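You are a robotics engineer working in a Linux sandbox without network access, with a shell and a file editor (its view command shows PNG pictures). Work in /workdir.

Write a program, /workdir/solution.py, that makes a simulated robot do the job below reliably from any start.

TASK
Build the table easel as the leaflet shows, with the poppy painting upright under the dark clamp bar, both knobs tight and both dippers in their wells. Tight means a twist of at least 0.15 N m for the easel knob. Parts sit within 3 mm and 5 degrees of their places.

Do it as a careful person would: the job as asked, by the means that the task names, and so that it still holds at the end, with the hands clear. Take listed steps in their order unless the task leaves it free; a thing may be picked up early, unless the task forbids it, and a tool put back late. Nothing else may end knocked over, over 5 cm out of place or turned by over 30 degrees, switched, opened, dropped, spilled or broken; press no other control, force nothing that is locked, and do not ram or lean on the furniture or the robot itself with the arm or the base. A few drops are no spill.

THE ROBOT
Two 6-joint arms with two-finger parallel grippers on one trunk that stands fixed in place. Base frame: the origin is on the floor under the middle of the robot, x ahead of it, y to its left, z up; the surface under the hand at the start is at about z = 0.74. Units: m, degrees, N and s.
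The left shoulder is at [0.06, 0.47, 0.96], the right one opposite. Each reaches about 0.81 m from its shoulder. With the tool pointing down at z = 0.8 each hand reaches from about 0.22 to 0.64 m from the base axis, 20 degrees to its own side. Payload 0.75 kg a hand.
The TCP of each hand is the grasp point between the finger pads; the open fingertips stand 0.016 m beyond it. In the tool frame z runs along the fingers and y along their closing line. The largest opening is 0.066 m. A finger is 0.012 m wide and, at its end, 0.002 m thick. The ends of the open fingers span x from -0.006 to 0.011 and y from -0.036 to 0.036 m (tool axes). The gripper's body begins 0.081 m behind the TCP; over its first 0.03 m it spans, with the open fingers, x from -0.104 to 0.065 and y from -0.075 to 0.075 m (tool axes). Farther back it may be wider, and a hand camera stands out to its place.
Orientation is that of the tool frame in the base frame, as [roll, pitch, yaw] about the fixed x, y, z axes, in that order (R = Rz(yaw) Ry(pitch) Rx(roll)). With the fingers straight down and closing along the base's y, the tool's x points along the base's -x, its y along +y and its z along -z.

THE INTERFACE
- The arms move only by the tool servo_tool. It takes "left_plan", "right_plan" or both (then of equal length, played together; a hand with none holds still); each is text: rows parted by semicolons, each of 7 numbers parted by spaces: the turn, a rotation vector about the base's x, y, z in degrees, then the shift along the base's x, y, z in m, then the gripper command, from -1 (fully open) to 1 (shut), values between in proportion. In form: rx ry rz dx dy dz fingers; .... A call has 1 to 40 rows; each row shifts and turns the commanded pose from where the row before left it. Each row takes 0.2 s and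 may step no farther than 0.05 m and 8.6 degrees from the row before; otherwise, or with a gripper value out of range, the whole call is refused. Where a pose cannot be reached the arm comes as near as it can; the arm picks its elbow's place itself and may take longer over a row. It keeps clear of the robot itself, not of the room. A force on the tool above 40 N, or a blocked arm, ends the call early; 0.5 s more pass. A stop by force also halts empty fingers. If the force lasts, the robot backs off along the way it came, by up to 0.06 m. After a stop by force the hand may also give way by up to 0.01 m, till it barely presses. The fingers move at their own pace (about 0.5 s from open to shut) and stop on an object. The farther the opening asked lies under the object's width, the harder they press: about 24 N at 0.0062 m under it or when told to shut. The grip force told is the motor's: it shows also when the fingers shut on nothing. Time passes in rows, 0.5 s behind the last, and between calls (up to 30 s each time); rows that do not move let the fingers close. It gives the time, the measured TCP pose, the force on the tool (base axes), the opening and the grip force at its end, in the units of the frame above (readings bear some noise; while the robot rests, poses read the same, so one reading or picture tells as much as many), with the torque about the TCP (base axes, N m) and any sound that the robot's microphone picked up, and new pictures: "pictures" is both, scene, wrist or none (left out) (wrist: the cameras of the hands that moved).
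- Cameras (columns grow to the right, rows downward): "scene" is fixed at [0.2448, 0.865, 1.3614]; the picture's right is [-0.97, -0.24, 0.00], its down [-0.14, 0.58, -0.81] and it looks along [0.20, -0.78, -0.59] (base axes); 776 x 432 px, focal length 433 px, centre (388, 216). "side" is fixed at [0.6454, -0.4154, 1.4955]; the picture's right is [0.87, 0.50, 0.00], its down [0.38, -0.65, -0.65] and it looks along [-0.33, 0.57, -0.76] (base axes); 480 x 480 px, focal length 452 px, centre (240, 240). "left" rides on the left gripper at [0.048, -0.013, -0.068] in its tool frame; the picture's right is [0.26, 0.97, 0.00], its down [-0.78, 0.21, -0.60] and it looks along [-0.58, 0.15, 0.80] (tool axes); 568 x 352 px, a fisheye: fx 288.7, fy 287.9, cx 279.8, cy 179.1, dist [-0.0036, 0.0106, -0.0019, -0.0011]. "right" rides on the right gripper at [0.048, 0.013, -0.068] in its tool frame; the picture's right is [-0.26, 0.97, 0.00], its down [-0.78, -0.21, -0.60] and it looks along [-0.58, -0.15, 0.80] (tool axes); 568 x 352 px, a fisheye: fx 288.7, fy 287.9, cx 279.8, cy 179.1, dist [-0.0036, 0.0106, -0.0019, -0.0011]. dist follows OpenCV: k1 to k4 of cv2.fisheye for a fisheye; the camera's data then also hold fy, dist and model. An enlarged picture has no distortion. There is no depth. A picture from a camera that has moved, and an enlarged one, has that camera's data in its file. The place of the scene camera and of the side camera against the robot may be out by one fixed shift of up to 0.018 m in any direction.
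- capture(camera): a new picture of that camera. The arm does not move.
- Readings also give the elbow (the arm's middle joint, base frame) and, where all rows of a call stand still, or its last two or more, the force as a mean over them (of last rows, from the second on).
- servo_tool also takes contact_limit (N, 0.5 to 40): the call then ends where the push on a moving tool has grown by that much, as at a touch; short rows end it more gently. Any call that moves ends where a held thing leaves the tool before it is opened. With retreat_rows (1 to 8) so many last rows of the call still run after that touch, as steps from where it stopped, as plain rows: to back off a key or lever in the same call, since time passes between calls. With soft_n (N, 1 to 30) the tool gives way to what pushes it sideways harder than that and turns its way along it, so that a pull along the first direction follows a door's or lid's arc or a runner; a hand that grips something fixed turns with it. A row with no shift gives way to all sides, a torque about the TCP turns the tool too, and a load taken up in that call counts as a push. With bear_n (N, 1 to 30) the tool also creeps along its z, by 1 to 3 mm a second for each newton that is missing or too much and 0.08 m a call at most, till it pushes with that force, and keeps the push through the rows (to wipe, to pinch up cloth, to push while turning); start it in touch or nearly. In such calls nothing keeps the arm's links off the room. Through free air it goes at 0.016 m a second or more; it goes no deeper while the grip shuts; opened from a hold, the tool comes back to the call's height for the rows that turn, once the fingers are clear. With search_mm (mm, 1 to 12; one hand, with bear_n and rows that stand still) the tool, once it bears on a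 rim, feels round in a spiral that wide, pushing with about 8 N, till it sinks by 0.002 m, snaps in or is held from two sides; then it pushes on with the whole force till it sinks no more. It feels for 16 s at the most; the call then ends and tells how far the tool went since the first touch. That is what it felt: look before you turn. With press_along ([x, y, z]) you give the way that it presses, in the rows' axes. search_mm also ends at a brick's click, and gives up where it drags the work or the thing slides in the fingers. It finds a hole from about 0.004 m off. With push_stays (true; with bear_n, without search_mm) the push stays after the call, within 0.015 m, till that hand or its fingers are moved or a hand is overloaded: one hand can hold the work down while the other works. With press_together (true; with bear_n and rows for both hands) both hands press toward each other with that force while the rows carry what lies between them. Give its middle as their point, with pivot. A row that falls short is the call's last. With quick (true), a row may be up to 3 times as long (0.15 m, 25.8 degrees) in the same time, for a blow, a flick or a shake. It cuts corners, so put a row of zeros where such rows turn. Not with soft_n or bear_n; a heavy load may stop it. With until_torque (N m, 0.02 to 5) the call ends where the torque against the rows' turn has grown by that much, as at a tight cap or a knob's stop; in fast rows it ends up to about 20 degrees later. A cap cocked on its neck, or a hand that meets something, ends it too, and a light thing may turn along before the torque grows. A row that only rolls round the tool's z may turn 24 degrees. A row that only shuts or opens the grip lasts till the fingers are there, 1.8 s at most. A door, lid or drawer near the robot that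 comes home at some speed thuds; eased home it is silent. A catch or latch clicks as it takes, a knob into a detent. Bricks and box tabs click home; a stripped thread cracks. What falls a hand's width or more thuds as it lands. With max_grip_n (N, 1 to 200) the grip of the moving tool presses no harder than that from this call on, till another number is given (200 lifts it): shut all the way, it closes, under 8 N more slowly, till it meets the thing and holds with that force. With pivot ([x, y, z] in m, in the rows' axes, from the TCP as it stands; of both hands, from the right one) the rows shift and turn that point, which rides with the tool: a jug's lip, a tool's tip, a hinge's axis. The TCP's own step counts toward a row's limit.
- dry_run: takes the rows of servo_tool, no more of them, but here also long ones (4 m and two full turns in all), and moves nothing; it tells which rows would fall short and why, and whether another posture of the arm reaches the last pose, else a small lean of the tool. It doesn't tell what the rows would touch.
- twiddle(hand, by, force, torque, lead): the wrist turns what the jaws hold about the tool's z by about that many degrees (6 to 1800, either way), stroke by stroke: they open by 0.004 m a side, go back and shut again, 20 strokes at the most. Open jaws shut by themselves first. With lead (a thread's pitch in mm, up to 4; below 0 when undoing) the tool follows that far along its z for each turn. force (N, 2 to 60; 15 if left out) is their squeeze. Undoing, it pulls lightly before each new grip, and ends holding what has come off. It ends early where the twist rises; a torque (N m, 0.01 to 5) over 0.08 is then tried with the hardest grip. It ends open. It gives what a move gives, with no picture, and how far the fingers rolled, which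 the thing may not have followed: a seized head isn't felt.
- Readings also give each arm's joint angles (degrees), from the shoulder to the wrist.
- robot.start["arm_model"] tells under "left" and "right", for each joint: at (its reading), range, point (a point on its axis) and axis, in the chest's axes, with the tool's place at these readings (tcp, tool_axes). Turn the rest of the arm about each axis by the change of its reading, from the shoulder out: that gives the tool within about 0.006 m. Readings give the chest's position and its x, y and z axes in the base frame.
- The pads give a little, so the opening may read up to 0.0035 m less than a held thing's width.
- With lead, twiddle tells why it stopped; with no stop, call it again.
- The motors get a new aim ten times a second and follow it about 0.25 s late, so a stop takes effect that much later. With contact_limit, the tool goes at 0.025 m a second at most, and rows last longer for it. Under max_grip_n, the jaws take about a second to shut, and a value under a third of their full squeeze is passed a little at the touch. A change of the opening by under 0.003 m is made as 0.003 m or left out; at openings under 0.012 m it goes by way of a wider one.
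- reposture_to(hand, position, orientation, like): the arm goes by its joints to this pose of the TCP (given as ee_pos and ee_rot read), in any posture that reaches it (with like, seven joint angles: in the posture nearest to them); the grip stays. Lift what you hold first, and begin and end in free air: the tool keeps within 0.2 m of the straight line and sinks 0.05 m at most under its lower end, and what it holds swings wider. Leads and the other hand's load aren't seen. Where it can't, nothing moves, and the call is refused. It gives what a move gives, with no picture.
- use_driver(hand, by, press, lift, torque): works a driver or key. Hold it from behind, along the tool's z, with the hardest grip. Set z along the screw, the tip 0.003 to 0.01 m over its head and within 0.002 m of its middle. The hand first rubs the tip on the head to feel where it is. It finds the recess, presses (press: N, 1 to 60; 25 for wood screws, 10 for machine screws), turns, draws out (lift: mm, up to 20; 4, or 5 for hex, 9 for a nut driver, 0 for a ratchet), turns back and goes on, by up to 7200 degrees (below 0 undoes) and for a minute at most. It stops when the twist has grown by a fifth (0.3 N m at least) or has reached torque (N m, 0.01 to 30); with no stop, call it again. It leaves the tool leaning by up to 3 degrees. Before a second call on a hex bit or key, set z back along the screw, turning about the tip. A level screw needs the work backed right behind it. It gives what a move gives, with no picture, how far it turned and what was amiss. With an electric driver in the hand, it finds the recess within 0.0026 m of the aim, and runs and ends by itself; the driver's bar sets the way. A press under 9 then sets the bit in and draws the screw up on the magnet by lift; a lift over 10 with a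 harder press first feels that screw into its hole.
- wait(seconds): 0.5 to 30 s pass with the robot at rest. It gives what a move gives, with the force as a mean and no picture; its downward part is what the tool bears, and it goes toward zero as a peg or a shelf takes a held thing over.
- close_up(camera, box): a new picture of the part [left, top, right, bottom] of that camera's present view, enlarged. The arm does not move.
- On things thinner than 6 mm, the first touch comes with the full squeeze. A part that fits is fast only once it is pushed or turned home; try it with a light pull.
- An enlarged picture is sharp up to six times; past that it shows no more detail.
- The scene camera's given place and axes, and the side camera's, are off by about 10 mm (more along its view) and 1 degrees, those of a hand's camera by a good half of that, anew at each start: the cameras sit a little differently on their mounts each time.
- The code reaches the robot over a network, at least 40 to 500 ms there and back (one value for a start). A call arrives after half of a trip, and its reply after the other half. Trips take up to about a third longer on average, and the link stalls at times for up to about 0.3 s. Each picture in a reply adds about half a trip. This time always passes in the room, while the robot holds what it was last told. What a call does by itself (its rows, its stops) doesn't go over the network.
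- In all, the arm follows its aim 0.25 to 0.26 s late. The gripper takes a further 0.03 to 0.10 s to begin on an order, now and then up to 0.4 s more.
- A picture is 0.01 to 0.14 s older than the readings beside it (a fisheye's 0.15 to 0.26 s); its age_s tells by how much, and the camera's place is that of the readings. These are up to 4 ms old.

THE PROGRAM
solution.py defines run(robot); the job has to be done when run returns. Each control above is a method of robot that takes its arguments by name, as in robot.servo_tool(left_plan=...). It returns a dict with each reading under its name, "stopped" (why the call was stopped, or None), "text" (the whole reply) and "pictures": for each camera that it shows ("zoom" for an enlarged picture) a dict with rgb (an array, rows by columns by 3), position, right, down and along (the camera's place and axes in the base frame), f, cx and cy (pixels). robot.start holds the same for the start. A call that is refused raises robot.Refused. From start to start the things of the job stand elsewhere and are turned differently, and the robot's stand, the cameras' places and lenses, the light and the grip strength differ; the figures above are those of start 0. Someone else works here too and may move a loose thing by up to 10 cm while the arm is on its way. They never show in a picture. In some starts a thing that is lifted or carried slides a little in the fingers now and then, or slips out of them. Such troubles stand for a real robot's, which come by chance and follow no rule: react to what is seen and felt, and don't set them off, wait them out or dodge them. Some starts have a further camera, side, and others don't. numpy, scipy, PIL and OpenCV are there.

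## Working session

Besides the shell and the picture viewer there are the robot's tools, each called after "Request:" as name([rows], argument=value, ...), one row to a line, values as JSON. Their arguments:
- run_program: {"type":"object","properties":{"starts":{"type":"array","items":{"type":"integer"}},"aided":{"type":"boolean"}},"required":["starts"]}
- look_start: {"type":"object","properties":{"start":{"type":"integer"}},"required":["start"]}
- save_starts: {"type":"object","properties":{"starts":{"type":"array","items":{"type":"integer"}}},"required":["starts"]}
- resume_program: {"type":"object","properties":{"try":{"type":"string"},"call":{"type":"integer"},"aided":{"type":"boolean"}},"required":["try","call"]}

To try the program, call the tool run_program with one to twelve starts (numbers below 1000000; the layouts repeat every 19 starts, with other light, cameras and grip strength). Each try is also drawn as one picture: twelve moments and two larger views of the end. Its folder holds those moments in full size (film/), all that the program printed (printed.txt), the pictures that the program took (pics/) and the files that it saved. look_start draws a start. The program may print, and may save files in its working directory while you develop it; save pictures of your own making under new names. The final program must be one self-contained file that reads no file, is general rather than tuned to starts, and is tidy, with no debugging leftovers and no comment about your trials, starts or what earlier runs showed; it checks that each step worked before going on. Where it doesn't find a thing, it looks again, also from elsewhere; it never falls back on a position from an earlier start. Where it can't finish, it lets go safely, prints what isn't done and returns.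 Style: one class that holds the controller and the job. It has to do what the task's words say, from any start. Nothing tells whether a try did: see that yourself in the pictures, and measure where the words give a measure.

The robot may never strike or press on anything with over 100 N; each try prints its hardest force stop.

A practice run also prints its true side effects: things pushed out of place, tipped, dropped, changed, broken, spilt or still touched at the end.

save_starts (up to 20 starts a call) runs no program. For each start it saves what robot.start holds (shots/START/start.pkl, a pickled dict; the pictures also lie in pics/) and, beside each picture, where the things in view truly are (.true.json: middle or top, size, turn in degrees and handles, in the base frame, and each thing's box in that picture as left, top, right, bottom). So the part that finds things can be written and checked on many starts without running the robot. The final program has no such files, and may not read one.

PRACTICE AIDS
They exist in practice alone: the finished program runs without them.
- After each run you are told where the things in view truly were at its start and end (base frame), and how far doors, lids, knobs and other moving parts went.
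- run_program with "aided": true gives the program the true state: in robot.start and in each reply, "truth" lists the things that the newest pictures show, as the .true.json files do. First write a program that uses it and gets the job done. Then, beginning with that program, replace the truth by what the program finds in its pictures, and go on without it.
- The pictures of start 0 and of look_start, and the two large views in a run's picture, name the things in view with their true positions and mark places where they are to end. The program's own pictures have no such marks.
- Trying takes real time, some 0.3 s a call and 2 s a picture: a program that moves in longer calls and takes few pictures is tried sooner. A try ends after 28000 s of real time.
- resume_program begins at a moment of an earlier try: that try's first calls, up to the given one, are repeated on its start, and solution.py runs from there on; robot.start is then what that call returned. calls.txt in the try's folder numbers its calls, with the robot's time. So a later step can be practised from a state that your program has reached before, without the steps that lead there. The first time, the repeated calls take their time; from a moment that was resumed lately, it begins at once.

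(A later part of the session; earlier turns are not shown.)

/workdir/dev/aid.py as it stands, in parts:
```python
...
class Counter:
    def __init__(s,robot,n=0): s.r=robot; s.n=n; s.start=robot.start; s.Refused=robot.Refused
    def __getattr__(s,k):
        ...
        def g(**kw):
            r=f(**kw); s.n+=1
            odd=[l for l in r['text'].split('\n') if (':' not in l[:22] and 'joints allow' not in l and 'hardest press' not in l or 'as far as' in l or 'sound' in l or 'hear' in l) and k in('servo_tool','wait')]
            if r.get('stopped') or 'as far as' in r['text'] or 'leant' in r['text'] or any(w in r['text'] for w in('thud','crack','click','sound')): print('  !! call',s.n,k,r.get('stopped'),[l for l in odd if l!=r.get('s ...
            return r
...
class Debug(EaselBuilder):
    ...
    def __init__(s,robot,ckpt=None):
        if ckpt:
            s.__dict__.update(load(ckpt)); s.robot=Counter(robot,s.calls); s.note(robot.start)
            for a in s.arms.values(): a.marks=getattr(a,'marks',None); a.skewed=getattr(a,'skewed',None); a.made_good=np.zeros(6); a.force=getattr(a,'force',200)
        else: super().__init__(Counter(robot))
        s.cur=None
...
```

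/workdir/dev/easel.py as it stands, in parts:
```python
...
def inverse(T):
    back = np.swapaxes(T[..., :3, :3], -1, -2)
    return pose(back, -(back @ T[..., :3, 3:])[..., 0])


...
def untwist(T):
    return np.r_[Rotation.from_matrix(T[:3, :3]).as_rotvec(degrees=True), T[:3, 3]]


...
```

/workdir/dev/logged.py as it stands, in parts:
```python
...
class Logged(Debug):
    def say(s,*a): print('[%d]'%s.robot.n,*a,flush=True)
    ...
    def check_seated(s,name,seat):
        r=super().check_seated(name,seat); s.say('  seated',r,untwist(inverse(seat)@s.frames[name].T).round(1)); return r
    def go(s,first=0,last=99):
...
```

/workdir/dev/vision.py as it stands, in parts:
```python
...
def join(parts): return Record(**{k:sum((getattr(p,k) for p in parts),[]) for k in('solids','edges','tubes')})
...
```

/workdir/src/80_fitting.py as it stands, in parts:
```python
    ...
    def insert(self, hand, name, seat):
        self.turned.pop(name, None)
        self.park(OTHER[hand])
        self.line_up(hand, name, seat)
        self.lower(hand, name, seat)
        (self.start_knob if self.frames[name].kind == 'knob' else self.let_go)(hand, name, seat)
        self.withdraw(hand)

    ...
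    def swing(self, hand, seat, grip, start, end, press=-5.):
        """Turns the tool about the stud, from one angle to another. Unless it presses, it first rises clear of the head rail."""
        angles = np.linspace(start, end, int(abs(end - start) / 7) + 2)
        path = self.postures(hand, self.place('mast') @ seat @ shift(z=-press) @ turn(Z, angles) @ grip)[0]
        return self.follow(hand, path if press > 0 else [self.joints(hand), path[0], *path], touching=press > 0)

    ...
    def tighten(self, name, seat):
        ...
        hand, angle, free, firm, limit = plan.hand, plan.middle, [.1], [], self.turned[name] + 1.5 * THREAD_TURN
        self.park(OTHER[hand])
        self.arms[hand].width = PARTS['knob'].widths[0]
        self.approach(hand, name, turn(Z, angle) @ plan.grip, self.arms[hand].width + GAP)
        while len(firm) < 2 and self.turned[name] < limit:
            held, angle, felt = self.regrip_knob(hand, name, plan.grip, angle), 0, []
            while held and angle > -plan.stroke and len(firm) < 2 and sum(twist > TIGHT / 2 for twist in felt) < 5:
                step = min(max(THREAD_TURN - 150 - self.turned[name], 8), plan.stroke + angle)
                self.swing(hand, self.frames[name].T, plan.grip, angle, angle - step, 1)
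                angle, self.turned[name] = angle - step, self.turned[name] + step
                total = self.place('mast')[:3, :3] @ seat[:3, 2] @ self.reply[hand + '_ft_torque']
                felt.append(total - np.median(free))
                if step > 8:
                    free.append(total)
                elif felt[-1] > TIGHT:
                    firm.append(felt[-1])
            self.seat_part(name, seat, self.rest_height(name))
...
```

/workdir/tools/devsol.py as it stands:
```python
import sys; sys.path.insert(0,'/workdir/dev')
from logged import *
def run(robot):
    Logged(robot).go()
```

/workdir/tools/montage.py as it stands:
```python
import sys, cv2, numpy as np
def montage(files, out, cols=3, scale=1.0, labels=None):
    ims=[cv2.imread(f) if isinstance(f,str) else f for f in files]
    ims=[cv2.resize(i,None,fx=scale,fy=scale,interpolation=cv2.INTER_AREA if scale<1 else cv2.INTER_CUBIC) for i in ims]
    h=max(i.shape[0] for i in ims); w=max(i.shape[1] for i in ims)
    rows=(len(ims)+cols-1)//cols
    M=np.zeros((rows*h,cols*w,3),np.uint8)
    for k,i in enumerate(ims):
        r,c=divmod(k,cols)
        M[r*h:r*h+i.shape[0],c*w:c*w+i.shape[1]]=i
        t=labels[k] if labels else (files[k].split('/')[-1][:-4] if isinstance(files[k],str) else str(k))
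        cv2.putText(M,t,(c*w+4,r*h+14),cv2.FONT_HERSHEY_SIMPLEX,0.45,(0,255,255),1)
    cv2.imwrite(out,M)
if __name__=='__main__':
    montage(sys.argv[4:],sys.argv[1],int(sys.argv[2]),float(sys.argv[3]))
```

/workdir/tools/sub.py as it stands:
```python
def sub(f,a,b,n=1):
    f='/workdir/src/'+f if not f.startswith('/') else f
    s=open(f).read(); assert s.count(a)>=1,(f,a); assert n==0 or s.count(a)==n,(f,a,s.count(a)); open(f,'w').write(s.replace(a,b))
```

View /workdir/view/a.png

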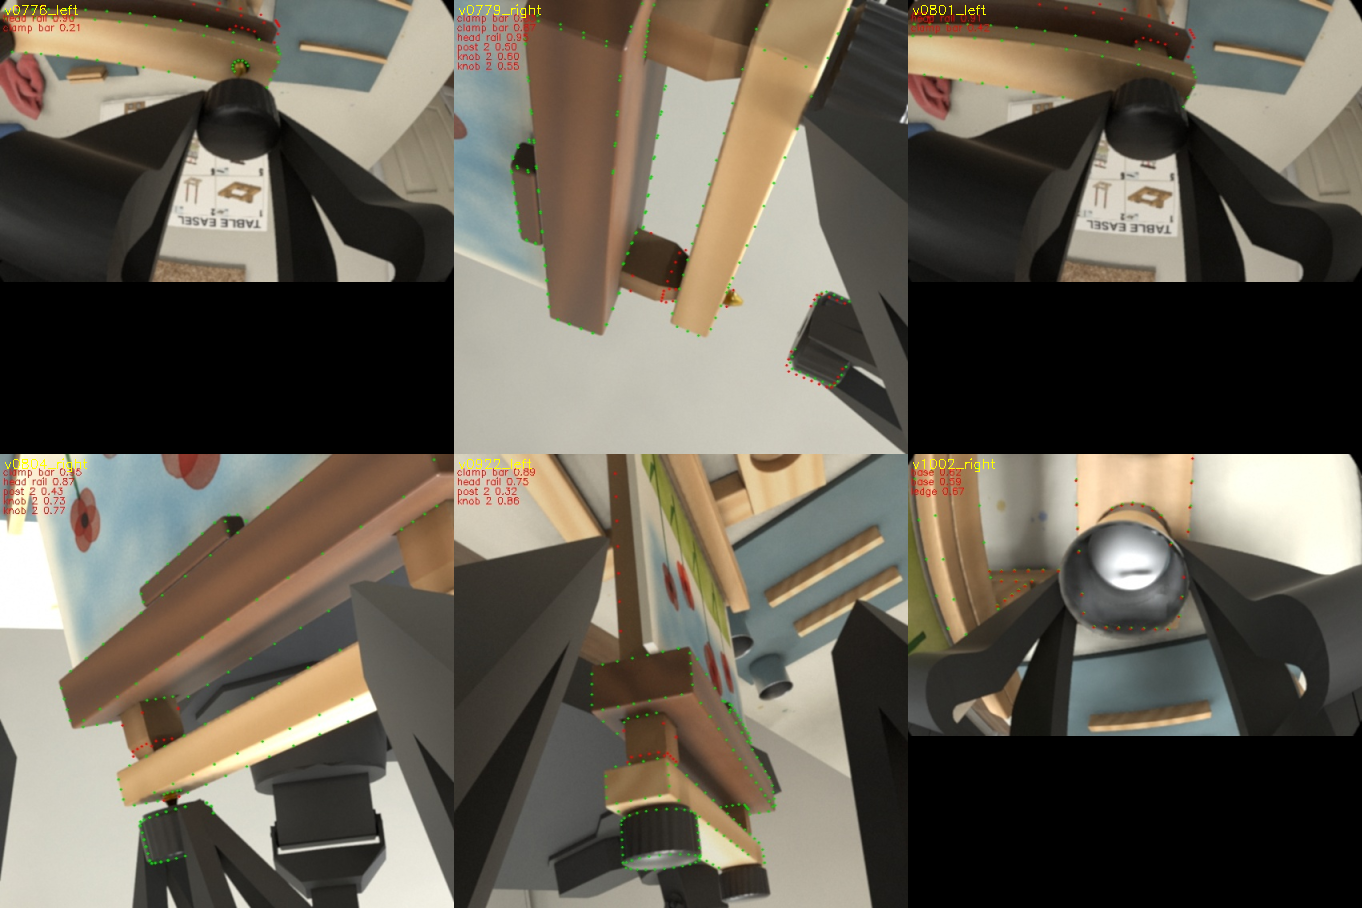

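```bash
cd /workdir; for k in 102 91; do echo "--- $k"; awk '/STEP 12/,/STEP 14/' runs/053_start$k/log.txt | grep -v "load kept\|slid" | cut -c1-170 | head -48; done
```

```text
--- 102
[552] STEP 12 fitting the knob
[552] pick knob 2 right skew 0 merit 2.70 [ 1. -3. 20.] [ 0.  0. -1.]
[563]   closed [-0.1 -0.2  0.  -0.   0.7 -0.2] [-0.1 -0.1  0.  -0.1 -0.1 -0.4] 26.4 marks 37
[573]   load MOVED [ 0.1 -4.7 -0.   1.1 -0.1 -0.7] blur 1.4 26.4
[576]   inspect True [0.87 0.85 4.45 2.61 1.32 0.59]
[579]   inspect True [0.8  0.69 4.45 0.82 0.66 0.56]
[592]       came 13 [-0.1  0.1  0.   0.8 -0.1 -0.6]
[599]   inspect True [0.79 0.88 4.47 1.3  0.69 0.58]
[599]   on stud True [-0.3 -0.5 -0.1  0.4  0.4  6.5] [ 0.  -0.9  0.1  0.3  0.5  7. ]
[599]   lowered [ 0.  -0.9  0.1  0.3  0.5  7. ] [-1.8, 1.1, 9.1]
[605]   strokes right 210 lean 0 -0.22 210
[620]    stroke 420 [-0.04] 0.08 [33.8, 26.7]
[626]    stroke 630 [-0.05] 0.06 [33.8, 26.9]
[692]    stroke 2100.0 [-0.01, -0.01, 0.02, 0.04, 0.01, -0.01, 0.0, 0.01, 0.01, 0.04, 0.02, 0.06, 0.04] 0.04 [33.8, 26.4]
[711]    stroke 2188.0 [0.04, 0.05, 0.08, 0.04, 0.03, 0.08, 0.09, 0.08, 0.16, 0.24, 0.35] 0.04 [33.8, 27.0]
[718]   inspect True [0.6  0.45 0.5  0.39 0.38 0.55]
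[718]   seated True [ 0.5 -0.3  0.   0.   0.   0.6]
== s12 call 718 t=1290 cpu=210
[718] STEP 13 fitting the knob
[718] pick knob 1 left skew 0 merit 2.25 [ 1.  4. 19.] [-0.04 -0.17 -0.98]
[733]       settle left True 5 made good 11.2 [-0.2 -0.1  0.2 -1.6  0.9  2.2]
[736]   closed [ 0.2  0.1 -0.2  1.6 -0.9 -2.2] [ 0.4 -0.4  0.1  1.6  0.  -1.7] 26.5 marks 36
[749]   inspect True [0.67 0.58 1.75 1.02 0.6  0.58]
[752]   inspect True [0.64 0.54 1.75 0.59 0.56 0.56]
[760]       came 8 [ 0.2 -0.1 -0.  -0.8  0.6 -0.5]
[767]   inspect True [0.63 0.63 1.81 0.96 0.76 0.47]
[767]   on stud True [-0.3  0.7  0.1 -1.1 -0.8  6.3] [ 0.   0.9  0.3 -0.6 -0.7  6.2]
[767]   lowered [ 0.   0.9  0.3 -0.6 -0.7  6.2] [0.8, -2.5, 13.1]
[773]   strokes left 210 lean 0 -0.30 105
[790]    stroke 315 [-0.07] 0.06 [26.4, 38.1]
[797]    stroke 525 [-0.03] 0.04 [27.0, 38.1]
[878]    stroke 2186.0 [0.02, -0.02, -0.03, -0.02, -0.04, -0.01, -0.01, -0.01, 0.0, -0.0, 0.01, -0.01, -0.04, -0.04, -0.01, -0.03, 0.01, 0.05, 0.07, 0.13, 0.18, 0.31, 0.3
[885]   inspect True [0.54 0.42 0.5  0.38 0.37 0.58]
[888]   inspect True [0.51 0.4  0.5  0.31 0.36 0.5 ]
[891]   inspect True [0.46 0.38 0.5  0.3  0.36 0.48]
[894]   inspect True [0.43 0.35 0.5  0.28 0.35 0.42]
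[897]   inspect True [0.41 0.34 0.5  0.27 0.34 0.4 ]
[897]   seated False [ 0.7  0.1 -0.  -0.4  0.4  3.5]
Setback: the knob 1 did not sit right
[913] search ['dipper 1', 'dipper 2']
[913]    found dipper 1 0.72  [ 335. -334.  768.] up [0. 0. 1.] yaw 142 6
[913]    found dipper 2 0.61  [ 352. -148.  768.] up [0. 0. 1.] yaw 18 6
[929] searched; lost set()
[929]   strokes left 210 lean 0 -0.31 2186.0
[948]    stroke 2210.0 [0.2, 0.32, 0.31] 0.10 [26.9, 66.0]
[955]   inspect True [0.56 0.41 0.5  0.38 0.37 0.54]
[958]   inspect True [0.53 0.4  0.5  0.3  0.36 0.51]
[961]   inspect True [0.5  0.39 0.5  0.27 0.34 0.49]
--- 91
[687] STEP 12 fitting the knob
[687] pick knob 2 left skew 0 merit 1.69 [ 0.  0. 20.] [-0.45 -0.45 -0.77]
[700]   closed [ 0.3 -0.  -0.1 -0.1 -0.8 -0.3] [-0.5 -0.4  0.5 -0.3  0.   0.2] 27.0 marks 44
[707]   load MOVED [-0.4 -0.8  0.4  0.   0.1  0.3] blur 1.4 27.0
[712]   inspect True [0.89 1.03 1.95 0.79 0.69 0.54]
[715]   inspect True [0.84 0.78 4.44 0.72 1.9  0.53]
[718]   inspect True [0.68 0.65 4.44 0.4  0.57 0.44]
[726]       came 8 [ 0.1  0.1 -0.1 -0.4  0.6 -1. ]
[729]   load MOVED [ 1.1  6.8 -0.9 -0.8  0.3  1. ] blur 1.8 26.8
[733]   inspect True [1.06 0.87 4.55 0.79 1.1  0.49]
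[733]   on stud True [-0.2  0.3 -0.3 -1.   0.1  7.1] [-0.3  0.2 -0.1  0.1 -1.   7.5]
[733]   lowered [-0.3  0.2 -0.1  0.1 -1.   7.5] [2.5, -5.6, 0.5]
[739]   strokes right 210 lean 0 -0.35 90
[754]    stroke 300 [-0.03] 0.08 [38.0, 26.5]
[762]    stroke 510 [-0.03] 0.07 [38.0, 26.5]
[848]    stroke 2186.0 [0.02, -0.03, 0.0, 0.02, 0.0, -0.01, 0.02, -0.02, 0.01, -0.04, 0.0, 0.02, 0.06, 0.0, 0.07, 0.01, 0.03, 0.06, 0.09, 0.08, 0.14, 0.24, 0.32] 0.05 [38
[855]   inspect True [0.59 0.45 0.5  0.39 0.38 0.48]
[855]   seated True [ 0.  -0.1 -0.   0.1 -0.1 -0.1]
== s12 call 855 t=1876 cpu=209
[855] STEP 13 fitting the knob
[855] pick knob 1 left skew 0 merit 1.89 [ 0.  0. 20.] [ 0.35  0.35 -0.87]
[867]   closed [ 0.1  0.2 -0.  -0.3  0.9  0.7] [-0.2 -0.4  0.2 -0.4  0.1  0.4] 26.6 marks 40
[879]   inspect True [0.77 0.8  1.75 0.95 0.58 0.47]
[882]   inspect True [0.66 0.66 1.75 0.54 0.56 0.41]
[890]       came 8 [ 0.2 -0.6 -0.2  0.5  0.6 -2.9]
[897]   inspect True [0.69 0.67 1.82 0.67 0.83 0.42]
[897]   on stud True [-0.5 -0.4 -0.7  1.1 -1.6  7.1] [-0.3 -0.2 -0.2  0.  -0.9  6.9]
[897]   lowered [-0.3 -0.2 -0.2  0.  -0.9  6.9] [-3.0, 3.8, 7.2]
[903]   strokes left 210 lean 0 -0.47 150
[918]    stroke 360 [-0.08] 0.06 [26.3, 37.4]
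[928]    stroke 570 [0.0] 0.06 [26.6, 37.4]
[981]    stroke 2040.0 [-0.02, 0.05, -0.06, -0.03, 0.0] 0.04 [26.6, 37.4]
[1005]    stroke 2176.0 [-0.04, -0.03, 0.01, -0.0, 0.02, -0.01, -0.03, -0.01, 0.0, 0.01, -0.01, 0.09, -0.0, 0.11, 0.18, 0.21, 0.28] 0.04 [26.5, 37.4]
[1012]   inspect True [0.53 0.4  0.5  0.38 0.35 0.44]
[1015]   inspect True [0.48 0.38 0.5  0.28 0.33 0.4 ]
[1018]   inspect True [1.04 1.1  2.06 0.77 0.43 1.28]
[1021]   inspect True [0.84 0.78 2.87 2.19 0.88 0.49]
[1024]   inspect True [0.67 0.58 2.87 0.89 0.5  0.46]
[1024]   seated False [-0.1  1.   0.  -1.6  0.1  4.1]
Setback: the knob 1 did not sit right
[1040] search []
[1040] searched; lost set()
[1040]   strokes left 195 lean 0 -0.40 2176.0
[1046]       settle left True 2 made good 7.4 [ 0.2  0.2  0.1  0.4 -0.2 -1. ]
[1052]       settle left True 4 made good 5.4 [ 0.1  0.2 -0.1  0.3 -0.6 -0. ]
[1059]    stroke 2192.0 [0.31, 0.22] 0.10 [27.0, 66.1]
[1066]   inspect True [0.55 0.42 0.5  0.36 0.35 0.49]
[1066]   seated True [-0.4  0.   0.   0.   0.1  1.3]
```

```bash
cd /workdir; for k in 100 86 94; do echo "--- $k"; grep -B16 -m1 "knob . caught" runs/053_start$k/log.txt | cut -c1-150; done; for k in 85 86; do echo "--- $k"; grep -B12 -m1 "post . caught" runs/053_start$k/log.txt | cut -c1-150; done
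```

```text
--- 100
[582]   closed [-0.1  0.1 -0.  -0.9  0.6 -0.9] [-0.3 -0.8  0.2 -1.3 -0.2 -0.9] 26.2 marks 42
[585]   load kept [-0.3 -0.8  0.2 -1.3 -0.2 -0.9] blur 1.1 26.2
[590]   load kept [-0.3 -0.8  0.2 -1.3 -0.2 -0.9] blur 1.2 26.2
[592]   load kept [-0.3 -0.8  0.2 -1.3 -0.2 -0.9] blur 1.3 26.2
[595]   inspect True [1.14 1.13 4.37 3.33 2.48 0.7 ]
[598]   inspect True [0.95 0.67 4.37 0.47 0.74 0.45]
[600]   load kept [ 0.3 -0.3 -0.4 -3.1 -0.8 -0.2] blur 1.8 26.2
[610]       came 12 [-0.1 -0.1 -0.1 -0.4  0.   0.4]
[611]       slid 5 [-0.4 -0.4 -0.4  0.1 -2.4  4.6] [2.2, -1.3, 3.5]
[613]   load kept [ 0.3 -0.3 -0.4 -3.1 -0.8 -0.2] blur 1.9 26.2
[614]       slid 3 [-0.2 -0.8 -0.5  1.1 -1.6  5.4] [2.9, -3.5, 7.9]
[615]       slid 0 [-0.  -1.1 -0.9  3.2 -1.5  8.1] [-1.3, 2.2, 6.4]
[618]   inspect True [0.71 0.61 4.42 0.46 1.31 0.49]
[618]   on stud False [-0.  -1.1 -0.9  3.2 -1.5  8.1] [ 0.4 -1.  -0.6  1.6 -1.7  8.6]
[619]       slid 27 [ 0.1 -0.6 -0.5  2.4 -0.2  0.8] [-1.5, 0.5, -5.3]
[619]   lowered [ 0.1 -0.6 -0.5  2.4 -0.2 27.8] [-1.5, 0.5, -5.3]
Setback: the knob 1 caught on its way down
--- 86
[589] pick knob 1 left skew 0 merit 1.52 [-0.  1. 20.] [ 0.   -0.64 -0.77]
[606]   closed [-0.2  0.1  0.1  0.3 -0.4  0.3] [-0.  -0.8  0.1  1.1  0.2 -0.7] 26.2 marks 43
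[609]   load kept [-0.  -0.8  0.1  1.1  0.2 -0.7] blur 1.1 26.2
[613]   load kept [-0.  -0.8  0.1  1.1  0.2 -0.7] blur 1.2 26.2
[615]   load kept [-0.  -0.8  0.1  1.1  0.2 -0.7] blur 1.3 26.2
[618]   inspect True [0.84 0.92 1.75 0.84 0.73 0.53]
[621]   inspect True [0.63 0.71 1.75 0.45 0.56 0.49]
[624]   load kept [ 0.5 -1.2 -0.2  0.9  0.4 -0.3] blur 0.9 26.2
[639]       came 18 [ 0.3 -0.2  0.1  1.1  0.8 -2.5]
[640]       slid 5 [-0.1 -0.1 -0.3 -0.2 -0.2  2.7] [0.3, -2.1, 6.0]
[642]   load kept [ 0.5 -1.2 -0.2  0.9  0.4 -0.3] blur 1.0 26.2
[643]       slid 3 [-0.7  0.1 -0.5 -0.7 -1.7  4.7] [-0.5, -1.6, 8.8]
[646]   inspect True [0.99 0.69 2.02 0.56 2.56 0.58]
[646]   on stud False [-0.7  0.1 -0.5 -0.7 -1.7  7.7] [ 4.2 -0.9 -0.2 -0.7 -0.6  8.3]
[647]       slid 27 [  1.3  -0.7   0.1  -0.9   1.9 -12.9] [3.2, -10.6, 1.0]
[647]   lowered [ 1.3 -0.7  0.1 -0.9  1.9 14.1] [3.2, -10.6, 1.0]
Setback: the knob 1 caught on its way down
--- 94
[695]   load kept [-0.3 -0.3 -0.   0.  -0.  -1.6] blur 1.0 26.9
[699]   load kept [-0.3 -0.3 -0.   0.  -0.  -1.6] blur 1.1 26.9
[701]   load kept [-0.3 -0.3 -0.   0.  -0.  -1.6] blur 1.2 26.9
[704]   inspect True [0.89 0.7  1.75 0.85 0.64 0.48]
[707]   inspect True [1.   0.91 4.36 1.82 1.16 1.3 ]
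[710]   inspect True [0.71 0.65 4.36 1.35 0.86 0.96]
[713]   inspect True [0.59 0.54 4.36 0.99 0.66 0.76]
[715]   load kept [ 1.  -1.3 -0.  -1.6  0.   0.4] blur 1.8 26.9
[725]       came 12 [ 0.   0.1 -0.2 -0.1 -0.   1.4]
[726]       slid 5 [ 0.1 -0.2 -0.4 -0.3 -0.1 -0.4] [7.7, -3.8, 4.5]
[728]   load kept [ 1.  -1.3 -0.  -1.6  0.   0.4] blur 1.8 26.9
[729]       slid 3 [ 0.2 -0.3 -0.4 -0.4 -0.1  1.4] [-0.1, 0.0, 7.3]
[732]   inspect True [0.72 0.76 4.44 1.68 1.28 0.73]
[732]   on stud False [ 0.2 -0.3 -0.4 -0.4 -0.1  4.4] [-0.3 -0.5 -0.5 -4.6  3.1  4.5]
[733]       slid 27 [-0.5 -0.1 -0.4 -1.7 -1.1 -2.4] [-6.3, 4.1, -4.5]
[733]   lowered [-0.5 -0.1 -0.4 -1.7 -1.1 24.6] [-6.3, 4.1, -4.5]
Setback: the knob 1 caught on its way down
--- 85
[109]   inspect True [1.24 0.97 1.1  1.35 1.69 3.36]
[112]   inspect True [1.13 0.91 0.95 1.19 1.5  2.8 ]
[115]   inspect True [0.48 0.32 0.91 0.41 0.64 0.88]
[117]       settle post 1 True 2 made good 8.2 [-0.1  0.1  0.   1.  -0.5 -0.8]
[119]   load kept [ 7.6  0.   2.7 -0.4  2.7  0.1] blur 3.4 15.4
[129]       came 14 [ 0.1  0.   0.   0.1  0.4 -0.9]
[130]       slid 34 [-0.3 -0.1  0.1  1.2 -0.7  2.2] [-5.7, 2.5, 3.8]
[131]       slid 28 [-1.  -0.3  0.4  3.9 -3.2  7.8] [-6.3, 2.8, 7.2]
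[138]       wiggled 7 [-1.2 -0.3  0.2  4.6 -3.8 34.8]
[144]   load MOVEDmeas [ 0.9  2.  -1.  -1.2  0.5  1.3] blur 3.3 15.4
[145]       slid 54 [-0.2  0.3  0.1 -0.1 -1.4 -2. ] [-7.0, 0.5, 1.3]
[145]   lowered [-0.2  0.3  0.1 -0.1 -1.4 52. ] [-7.0, 0.5, 1.3]
Setback: the post 1 caught on its way down
--- 86
[104]   load meas [-0.1  0.7 -0.2  0.3  0.2  0.4] blur 6.0 14.9
[106]   load meas [-0.1  1.1 -0.3  0.2  0.2  0.5] blur 6.6 14.9
[110]   inspect True [0.44 0.74 0.81 1.79 1.32 2.44]
[113]   inspect True [0.26 0.28 0.71 0.46 0.5  0.82]
[116]   load meas [0.1 0.1 0.1 0.4 0.2 0.3] blur 3.5 15.5
[126]       came 13 [ 0.1  0.1 -0.1 -0.2 -0.1  1.1]
[127]       slid 34 [ 0.1  0.3 -0.1 -1.3  0.1  0.6] [-1.9, 2.6, 1.6]
[128]       slid 28 [-0.1  0.8  0.  -3.2 -0.6  6.3] [-5.9, 8.2, 5.6]
[135]       wiggled 7 [-0.   0.7 -0.2 -3.6 -2.1 34. ]
[137]   load kept [0.1 0.1 0.1 0.4 0.2 0.3] blur 4.4 15.5
[138]       slid 54 [ 0.   0.3  0.1 -1.2 -2.5 -1.2] [7.4, -8.9, -3.3]
[138]   lowered [ 0.   0.3  0.1 -1.2 -2.5 52.8] [7.4, -8.9, -3.3]
Setback: the post 2 caught on its way down
```

```bash
cd /workdir; grep -n "seated\|etback" runs/053_start102/log.txt | tail -12; python3 tools/montage.py view/a.png 3 0.8 runs/053_start102/v0{885,888,891,894,897,955}_*.jpg
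```

```text
125:[339]   seated True [-0.2 -0.6 -0.3 -0.4  0.6 -0.5]
145:[432]   seated True [-0.4  0.   0.   0.6 -0.   0.7]
169:[488]   seated True [-0.9  0.1  0.3 -0.  -0.2  1. ]
192:[552]   seated True [ 0.7 -0.1 -0.1 -0.1 -0.1  0.7]
216:[718]   seated True [ 0.5 -0.3  0.   0.   0.   0.6]
244:[897]   seated False [ 0.7  0.1 -0.  -0.4  0.4  3.5]
245:Setback: the knob 1 did not sit right
257:[967]   seated False [ 0.8  0.4 -0.  -0.3 -0.2  3.2]
258:Setback: the knob 1 did not sit right
265:[1011]   seated True [ 0.2 -0.1  0.  -0.2  0.3  2.1]
285:[1082]   seated True [ 1.8 -2.1  0.   0.1  0.5 -1.8]
306:[1141]   seated True [ 0.3 -0.  -0.   0.1 -0.1 -2.6]
```

View /workdir/view/a.png

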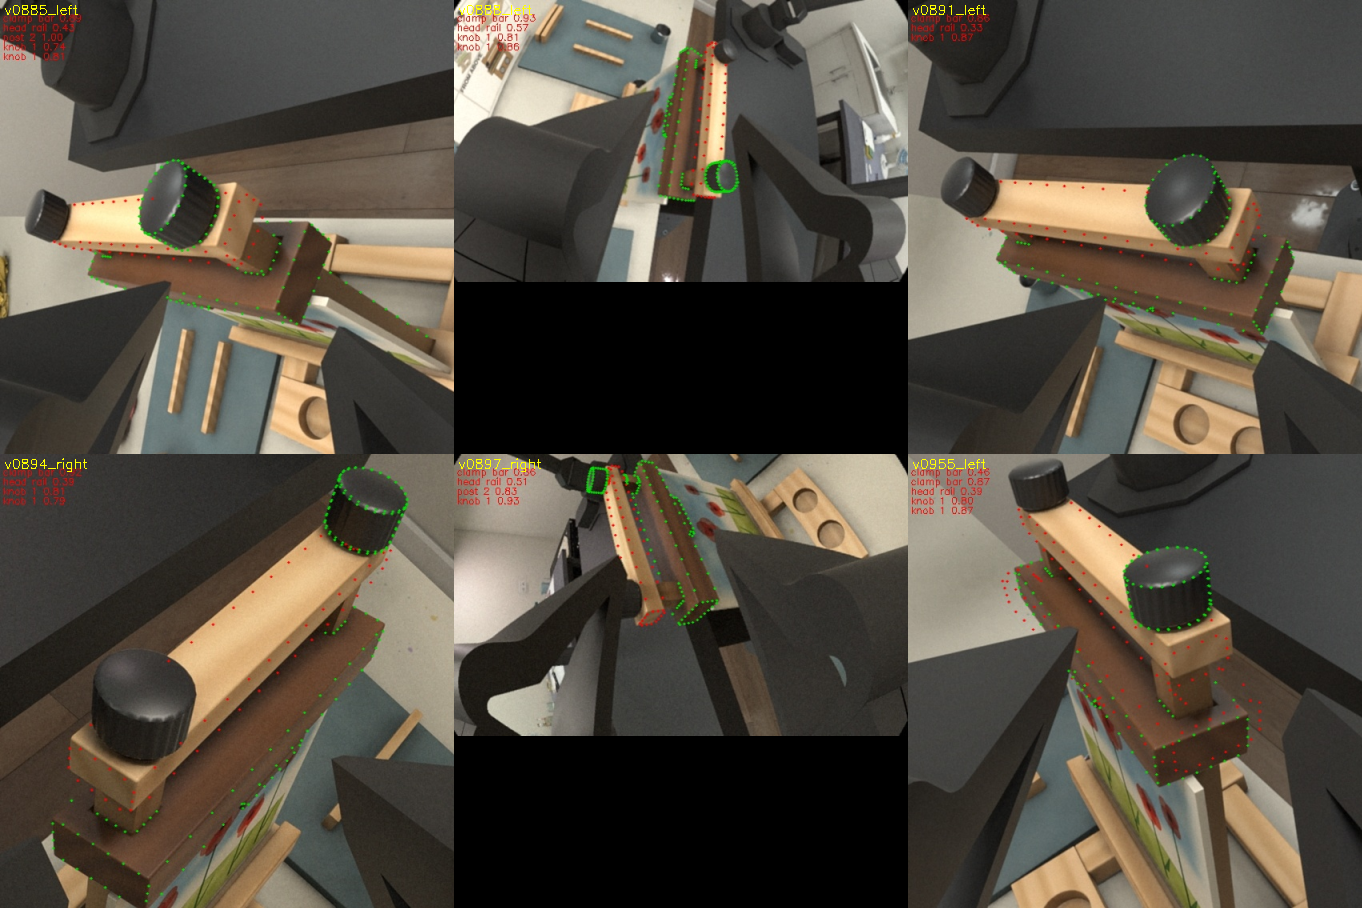

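```bash
cd /workdir; ls runs/053_start102 | grep -v "^v[0-9]" ; ls runs/053_start102/film runs/053_start102/pics | head -30; cat runs/053_start102/printed.txt | head; sed -n '146,192p' runs/053_start102/log.txt | grep -v "load kept" | cut -c1-150
```

```text
calls.txt
ck_s0.pk
ck_s1.pk
ck_s10.pk
ck_s11.pk
ck_s12.pk
ck_s13.pk
ck_s14.pk
ck_s15.pk
ck_s2.pk
ck_s3.pk
ck_s4.pk
ck_s5.pk
ck_s6.pk
ck_s7.pk
ck_s8.pk
ck_s9.pk
film
film.png
log.txt
pics
printed.txt
sends.txt
solution.py
views.pk
runs/053_start102/film:
00_0s.png
01_36s.png
02_113s.png
03_225s.png
04_347s.png
05_487s.png
06_752s.png
07_1042s.png
08_1283s.png
09_1511s.png
10_1862s.png
11_2123s.png

runs/053_start102/pics:
000_left.json
000_left.png
000_right.json
000_right.png
000_scene.json
000_scene.png
000_side.json
000_side.png
003_left.json
003_left.png
006_left.json
006_left.png
010_left.json
010_left.png
016_right.json
the knob 1 did not sit right | the knob 1 did not sit right | ALL DONE
== s9 call 432 t=747 cpu=197
[432] STEP 10 fitting the clamp bar
[432] pick clamp bar right skew 0 merit 2.90 [-6. -4. 17.] [ 0.34 -0.   -0.94]
[444]   closed [-0.1  0.4  0.3 -1.1 -0.1 -0. ] [-0.3  0.2  0.2 -1.2 -0.2 -0.8] 39.3 marks 26
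[457]   inspect True [0.61 0.35 0.29 1.43 0.99 0.57]
[460]   inspect True [0.48 0.25 0.27 0.83 0.91 0.45]
[468]       came 8 [ 0.2  0.3  0.2 -0.3  0.8 -0.6]
[469]       slid 61 [ 0.   0.1  0.1 -0.1  0.1 -1.1] [5.0, 8.0, 1.2]
[470]       slid 55 [ 0.1  0.1  0.  -0.3  1.5 -0.7] [0.8, 3.0, 2.3]
[473]       slid 45 [ 0.  -0.   0.1 -0.2 -0.4 -0.2] [-0.2, 1.9, 2.5]
[474]       slid 35 [ 0.1  0.   0.1 -0.1 -0.5 -0.4] [1.1, 1.0, 2.5]
[475]       slid 25 [ 0.1  0.   0.1 -0.2 -1.2 -1.8] [1.2, 1.5, 1.4]
[478]       slid -1 [-0.4 -0.3  0.2  0.7 -2.4  1.8] [1.2, 0.4, 12.5]
[481]       slid -3 [-0.6 -0.8 -0.1  1.5 -2.7  3.6] [0.8, 2.1, 13.7]
[481]   lowered [-0.6 -0.8 -0.1  1.5 -2.7  0.6] [0.8, 2.1, 13.7]
[488]   inspect True [0.49 0.41 0.24 0.38 0.38 0.81]
[488]   seated True [-0.9  0.1  0.3 -0.  -0.2  1. ]
== s10 call 488 t=840 cpu=201
[488] STEP 11 fitting the head rail
[488] pick head rail left skew 0 merit 2.90 [ 9. -0. 14.] [-0.64  0.   -0.77]
[500]   closed [-0.3  0.  -0.1 -0.5  0.6 -1.4] [ 0.3  0.4 -0.  -0.2  0.1 -1.9] 22.8 marks None
[503]   load meas [ 0.3  0.4  0.  -0.1  0.1 -2.1] blur 4.7 22.8
[509]    seek load False 0.57 near 0.57 [ 0.  0.  0. -0. -0.  0.]
[514]   load meas [ 0.3  1.   0.1 -0.2  0.1 -2. ] blur 5.5 22.8
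[516]   load meas [ 0.3  1.   0.2 -0.1  0.  -2.1] blur 6.2 22.8
[519]   inspect True [0.95 0.29 0.33 1.7  0.72 0.55]
[522]   inspect True [0.93 0.26 0.27 0.83 0.62 0.49]
[523]       settle head rail True 1 made good 5.4 [ 0.4 -0.5  0.2 -0.6 -2.7 -4.7]
[529]   load meas [ 0.1  3.2 -0.1  0.4 -0.2 -3.3] blur 11.9 22.8
[534]       came 12 [-0.   0.1  0.1 -0.1  0.4 -0.9]
[535]       slid 21 [-0.   0.1  0.1  1.1  0.3 -1.6] [0.4, -1.4, 2.8]
[536]       slid 15 [ 0.2 -0.1  0.1  0.5 -0.7 -1.3] [-3.7, 6.1, -1.3]
[540]   load meas [-0.8  0.2 -0.6 -0.6 -0.2 -2.2] blur 1.4 22.8
[541]       slid 5 [-0.  -0.5  0.2  0.2 -0.4 -3.3] [5.6, -8.6, 2.5]
[542]       slid -1 [-0.2  0.   0.2 -0.3 -0.6  2.3] [4.6, -7.4, 4.7]
[544]   load meas [-0.8  0.5 -0.5 -0.3 -0.2 -2.5] blur 3.2 22.8
[545]       slid -3 [-0.3  0.7  0.3 -0.  -1.4  4.6] [-1.4, -0.9, 4.8]
[545]   lowered [-0.3  0.7  0.3 -0.  -1.4  1.6] [-1.4, -0.9, 4.8]
[552]   inspect True [0.58 0.31 0.28 0.34 0.42 0.67]
[552]   seated True [ 0.7 -0.1 -0.1 -0.1 -0.1  0.7]
```

```bash
cd /workdir; awk '/STEP 9/,/STEP 11/' runs/053_start91/log.txt | grep -v "load kept" | cut -c1-160 | head -75
```

```text
[321] STEP 9 fitting the painting
[321] pick painting right skew 22 merit 1.33 [ -5.   0. 156.] [ 0.17 -0.   -0.98]
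[336]   closed [-21.9  -0.1   0.1  -0.6  -4.5   0.8] [-21.   -1.8  -8.3 -21.9  -5.4 -30.8] 6.7 marks None
[344]   closed [-21.   -1.8  -8.3 -21.9  -5.4 -30.8] [  6.3   1.8   0.1   3.8   4.8 -19.8] 3.1 marks None
[344]   load meas [  6.3   1.8   0.1   3.8   4.8 -19.8] blur 2.4 3.1
[351]   load meas [  6.3   1.8   0.1   3.8   4.8 -19.8] blur 60.5 3.1
[357]    seek load False 0.52 near 0.52 [ 0.  0.  0. -0.  0.  0.]
[366]   load meas [-3.8  0.1 -1.4 -1.9  1.   1.9] blur 2.2 3.1
[373]   load meas [-4.5 -0.2 -1.5 -0.9 -0.2  2.4] blur 1.5 3.2
[376]   inspect False [0.31 0.32 0.34 0.76 0.69 0.56]
[379]   inspect True [ 0.44  5.65  1.24 14.09  2.24  2.94]
[382]   inspect True [0.26 0.46 0.31 1.05 0.42 1.54]
[382]       glide refused right [-7.32 -0.33  0.82  0.93  4.12 -6.27]
[382]       settle painting False 0 made good 0.0 [ 2.2 -6.7 -2.1 14.6  4.3  7.7]
[384]       glide refused right [ -7.36  -0.32   0.82   1.72   3.92 -10.54]
[388]       glide refused right [ 0.26 -0.16 -0.05 -1.76  0.54 13.55]
[392]       came 10 [-0.1 -0.2 -0.2  0.6 -0.2 -0.3]
[393]       slid 8 [-0.1 -0.4 -0.3  1.7 -0.5  1.5] [-3.8, -3.7, -1.0]
[394]       slid -1 [-0.2 -0.6 -0.2  3.  -0.5  1.4] [6.2, 10.9, 11.1]
[400]   load MOVEDmeas [-3.8  5.4 -0.5 -2.6 -0.6  3.3] blur 1.9 3.1
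[400]   lowered [-2.4  0.3  0.8  0.3 -6.4  0.3] [-0.1, 0.0, 1.0]
[402]       glide refused right [ 0.    0.    0.   -8.58 -1.73 49.23]
[406]   inspect True [0.29 0.5  0.29 1.93 0.44 1.65]
[409]   inspect True [0.27 0.3  0.27 0.59 0.42 0.68]
[412]   inspect True [0.26 0.28 0.26 0.55 0.4  0.63]
[415]   inspect True [0.23 0.22 0.25 0.39 0.32 0.44]
[418]   inspect True [0.22 0.21 0.24 0.35 0.31 0.42]
[418]   seated False [-0.2 -0.1  0.3  3.1  0.2  0.4]
[418] refit painting
[435]   closed [ 0.1 -0.1  0.   0.4  0.7  0.1] [ 0.1  0.1  0.1 -0.3  0.   0.2] 3.1 marks None
[436]       slid 28 [ 0.3  0.8  0.3 -0.8 -0.7 -6. ] [-0.6, -1.0, -5.2]
Setback: the painting did not sit right
[444]    seek load False 0.42 near 0.42 [ 0.  0.  0.  0. -0.  0.]
[450]    unregistered scene 450
[456] search ['right board', 'clamp bar', 'dipper 1', 'dipper 2']
[456]    found right board 0.56  [ 524. -278.  760.] up [0. 0. 1.] yaw -90 5
[456]    found dipper 1 0.68  [ 397. -328.  768.] up [0. 0. 1.] yaw 50 5
[456]    found dipper 2 0.64  [ 404. -172.  768.] up [0. 0. 1.] yaw 155 5
[489] searched; lost {'clamp bar'}
[497]   load meas [ 0.1  0.1  0.1 -0.4 -0.1 -0.2] blur 1.3 3.1
[503]   load meas [ 0.2  0.2  0.3 -0.4 -0.1  0. ] blur 1.3 3.1
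[506]   inspect True [0.19 0.19 0.22 0.33 0.31 0.41]
[509]   inspect True [0.19 0.19 0.21 0.32 0.3  0.41]
[511]       settle painting True 2 made good 7.8 [ 0.   0.4  0.  -1.7  0.2 -3. ]
[517]   load meas [ 0.1  0.1  0.1 -0.2 -0.2 -0.2] blur 1.3 3.1
[522]       came 13 [ 0.   0.1  0.  -0.7 -0.6 -0.4]
[523]       slid 8 [-0.2 -0.2  0.   0.7 -1.4 -1.2] [1.1, 1.8, 2.4]
[524]       slid -1 [-0.3 -0.4 -0.   1.9 -1.4  1.5] [1.2, 2.0, 10.0]
[530]   load meas [ 0.2 -0.5  0.1  0.1 -0.2 -0.4] blur 1.4 3.1
[530]   lowered [-0.3  0.   0.   1.6 -1.3  0.6] [-0.1, 2.4, 8.8]
[537]   inspect True [0.26 0.27 0.26 0.93 0.42 1.05]
[540]   inspect True [0.23 0.26 0.22 0.75 0.36 0.83]
[540]   seated True [-0.5  0.1 -0.1  1.7 -0.1  0.4]
== s9 call 540 t=1168 cpu=193
[540] STEP 10 fitting the clamp bar
Setback: the clamp bar was not found
[555] search ['clamp bar']
[555]    found clamp bar 0.57  [ 559. -278.  770.] up [0. 0. 1.] yaw -90 5
[570] searched; lost set()
[570] pick clamp bar right skew -10 merit 2.58 [-21.  -4.  20.] [ 0.34  0.   -0.94]
[581]   closed [ 9.8  0.1 -0.1 -0.1  2.6 -0.7] [ 2.3  0.1 -0.1 -1.5  0.6 -4.2] 39.4 marks 46
[594]   inspect True [0.55 0.22 0.24 0.83 0.8  0.47]
[597]   inspect True [0.41 0.2  0.2  0.75 0.75 0.41]
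[610]       came 13 [ 0.1  0.  -0.1 -0.6 -0.2 -0.5]
[611]       slid 61 [-0.2 -0.  -0.1 -0.5 -0.9  0.6] [1.5, 2.0, 2.8]
[612]       slid 55 [-0.2 -0.1 -0.1 -0.4 -1.2  1.6] [1.9, 1.9, 2.2]
[615]       slid 45 [-0.3 -0.  -0.1 -0.7 -1.4  1.9] [1.2, 2.9, 3.8]
[616]       slid 35 [-0.4 -0.1 -0.  -0.7 -1.   2.9] [0.8, 1.9, 3.1]
[617]       slid 25 [-0.3 -0.2 -0.  -0.6 -0.5  3.7] [1.3, 1.8, 3.1]
[620]       slid -1 [-0.3 -0.1  0.1  0.1 -0.8  3.2] [2.0, 2.8, 2.5]
[622]   load MOVED [ 1.9  0.3 -0.   2.4  0.6 -6.1] blur 1.5 39.4
[623]       slid -3 [-0.  -0.2  0.2 -2.1 -0.3  3.6] [-6.3, -9.8, -1.4]
[623]   lowered [-0.  -0.2  0.2 -2.1 -0.3  0.6] [-6.3, -9.8, -1.4]
[630]   inspect True [0.6  0.37 0.24 0.36 0.39 0.85]
[630]   seated True [-0.4  0.1  0.4  0.1 -0.  -0.2]
```

```bash
cd /workdir; python3 - <<'E'
import sys; sys.path.insert(0,'tools')
from sub import sub
sub('80_fitting.py',"self.swing(hand, self.frames[name].T, plan.grip, angle, angle - step, 1)","self.swing(hand, self.frames[name].T, plan.grip, angle, angle - step, 3)")
s=open('/workdir/dev/aid.py').read()
s=s.replace("            r=f(**kw); s.n+=1\n","            r=f(**kw); s.n+=1; s.true=r.pop('truth',None) or s.true\n").replace("def __init__(s,robot,n=0): s.r=robot;","def __init__(s,robot,n=0): s.true=[]; s.r=robot;")
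open('/workdir/dev/aid.py','w').write(s)
s=open('/workdir/dev/logged.py').read()
s=s.replace("s.say('  seated',r,untwist(inverse(seat)@s.frames[name].T).round(1)); return r","s.say('  seated',r,untwist(inverse(seat)@s.frames[name].T).round(1),'| true z',' '.join('%s %.0f'%(t['name'].split()[1][:4],t['centre'][2]*1000) for t in s.robot.true if 'centre' in t and (t['centre'][2]>.8 and 'leaflet' not in t['name'] or 'dipper' in t['name']))); return r")
open('/workdir/dev/logged.py','w').write(s)
E
tools/build.sh; cp tools/devsol.py solution.py; python3 tools/lint.py
```

```text
lines 2237 longest 146
```

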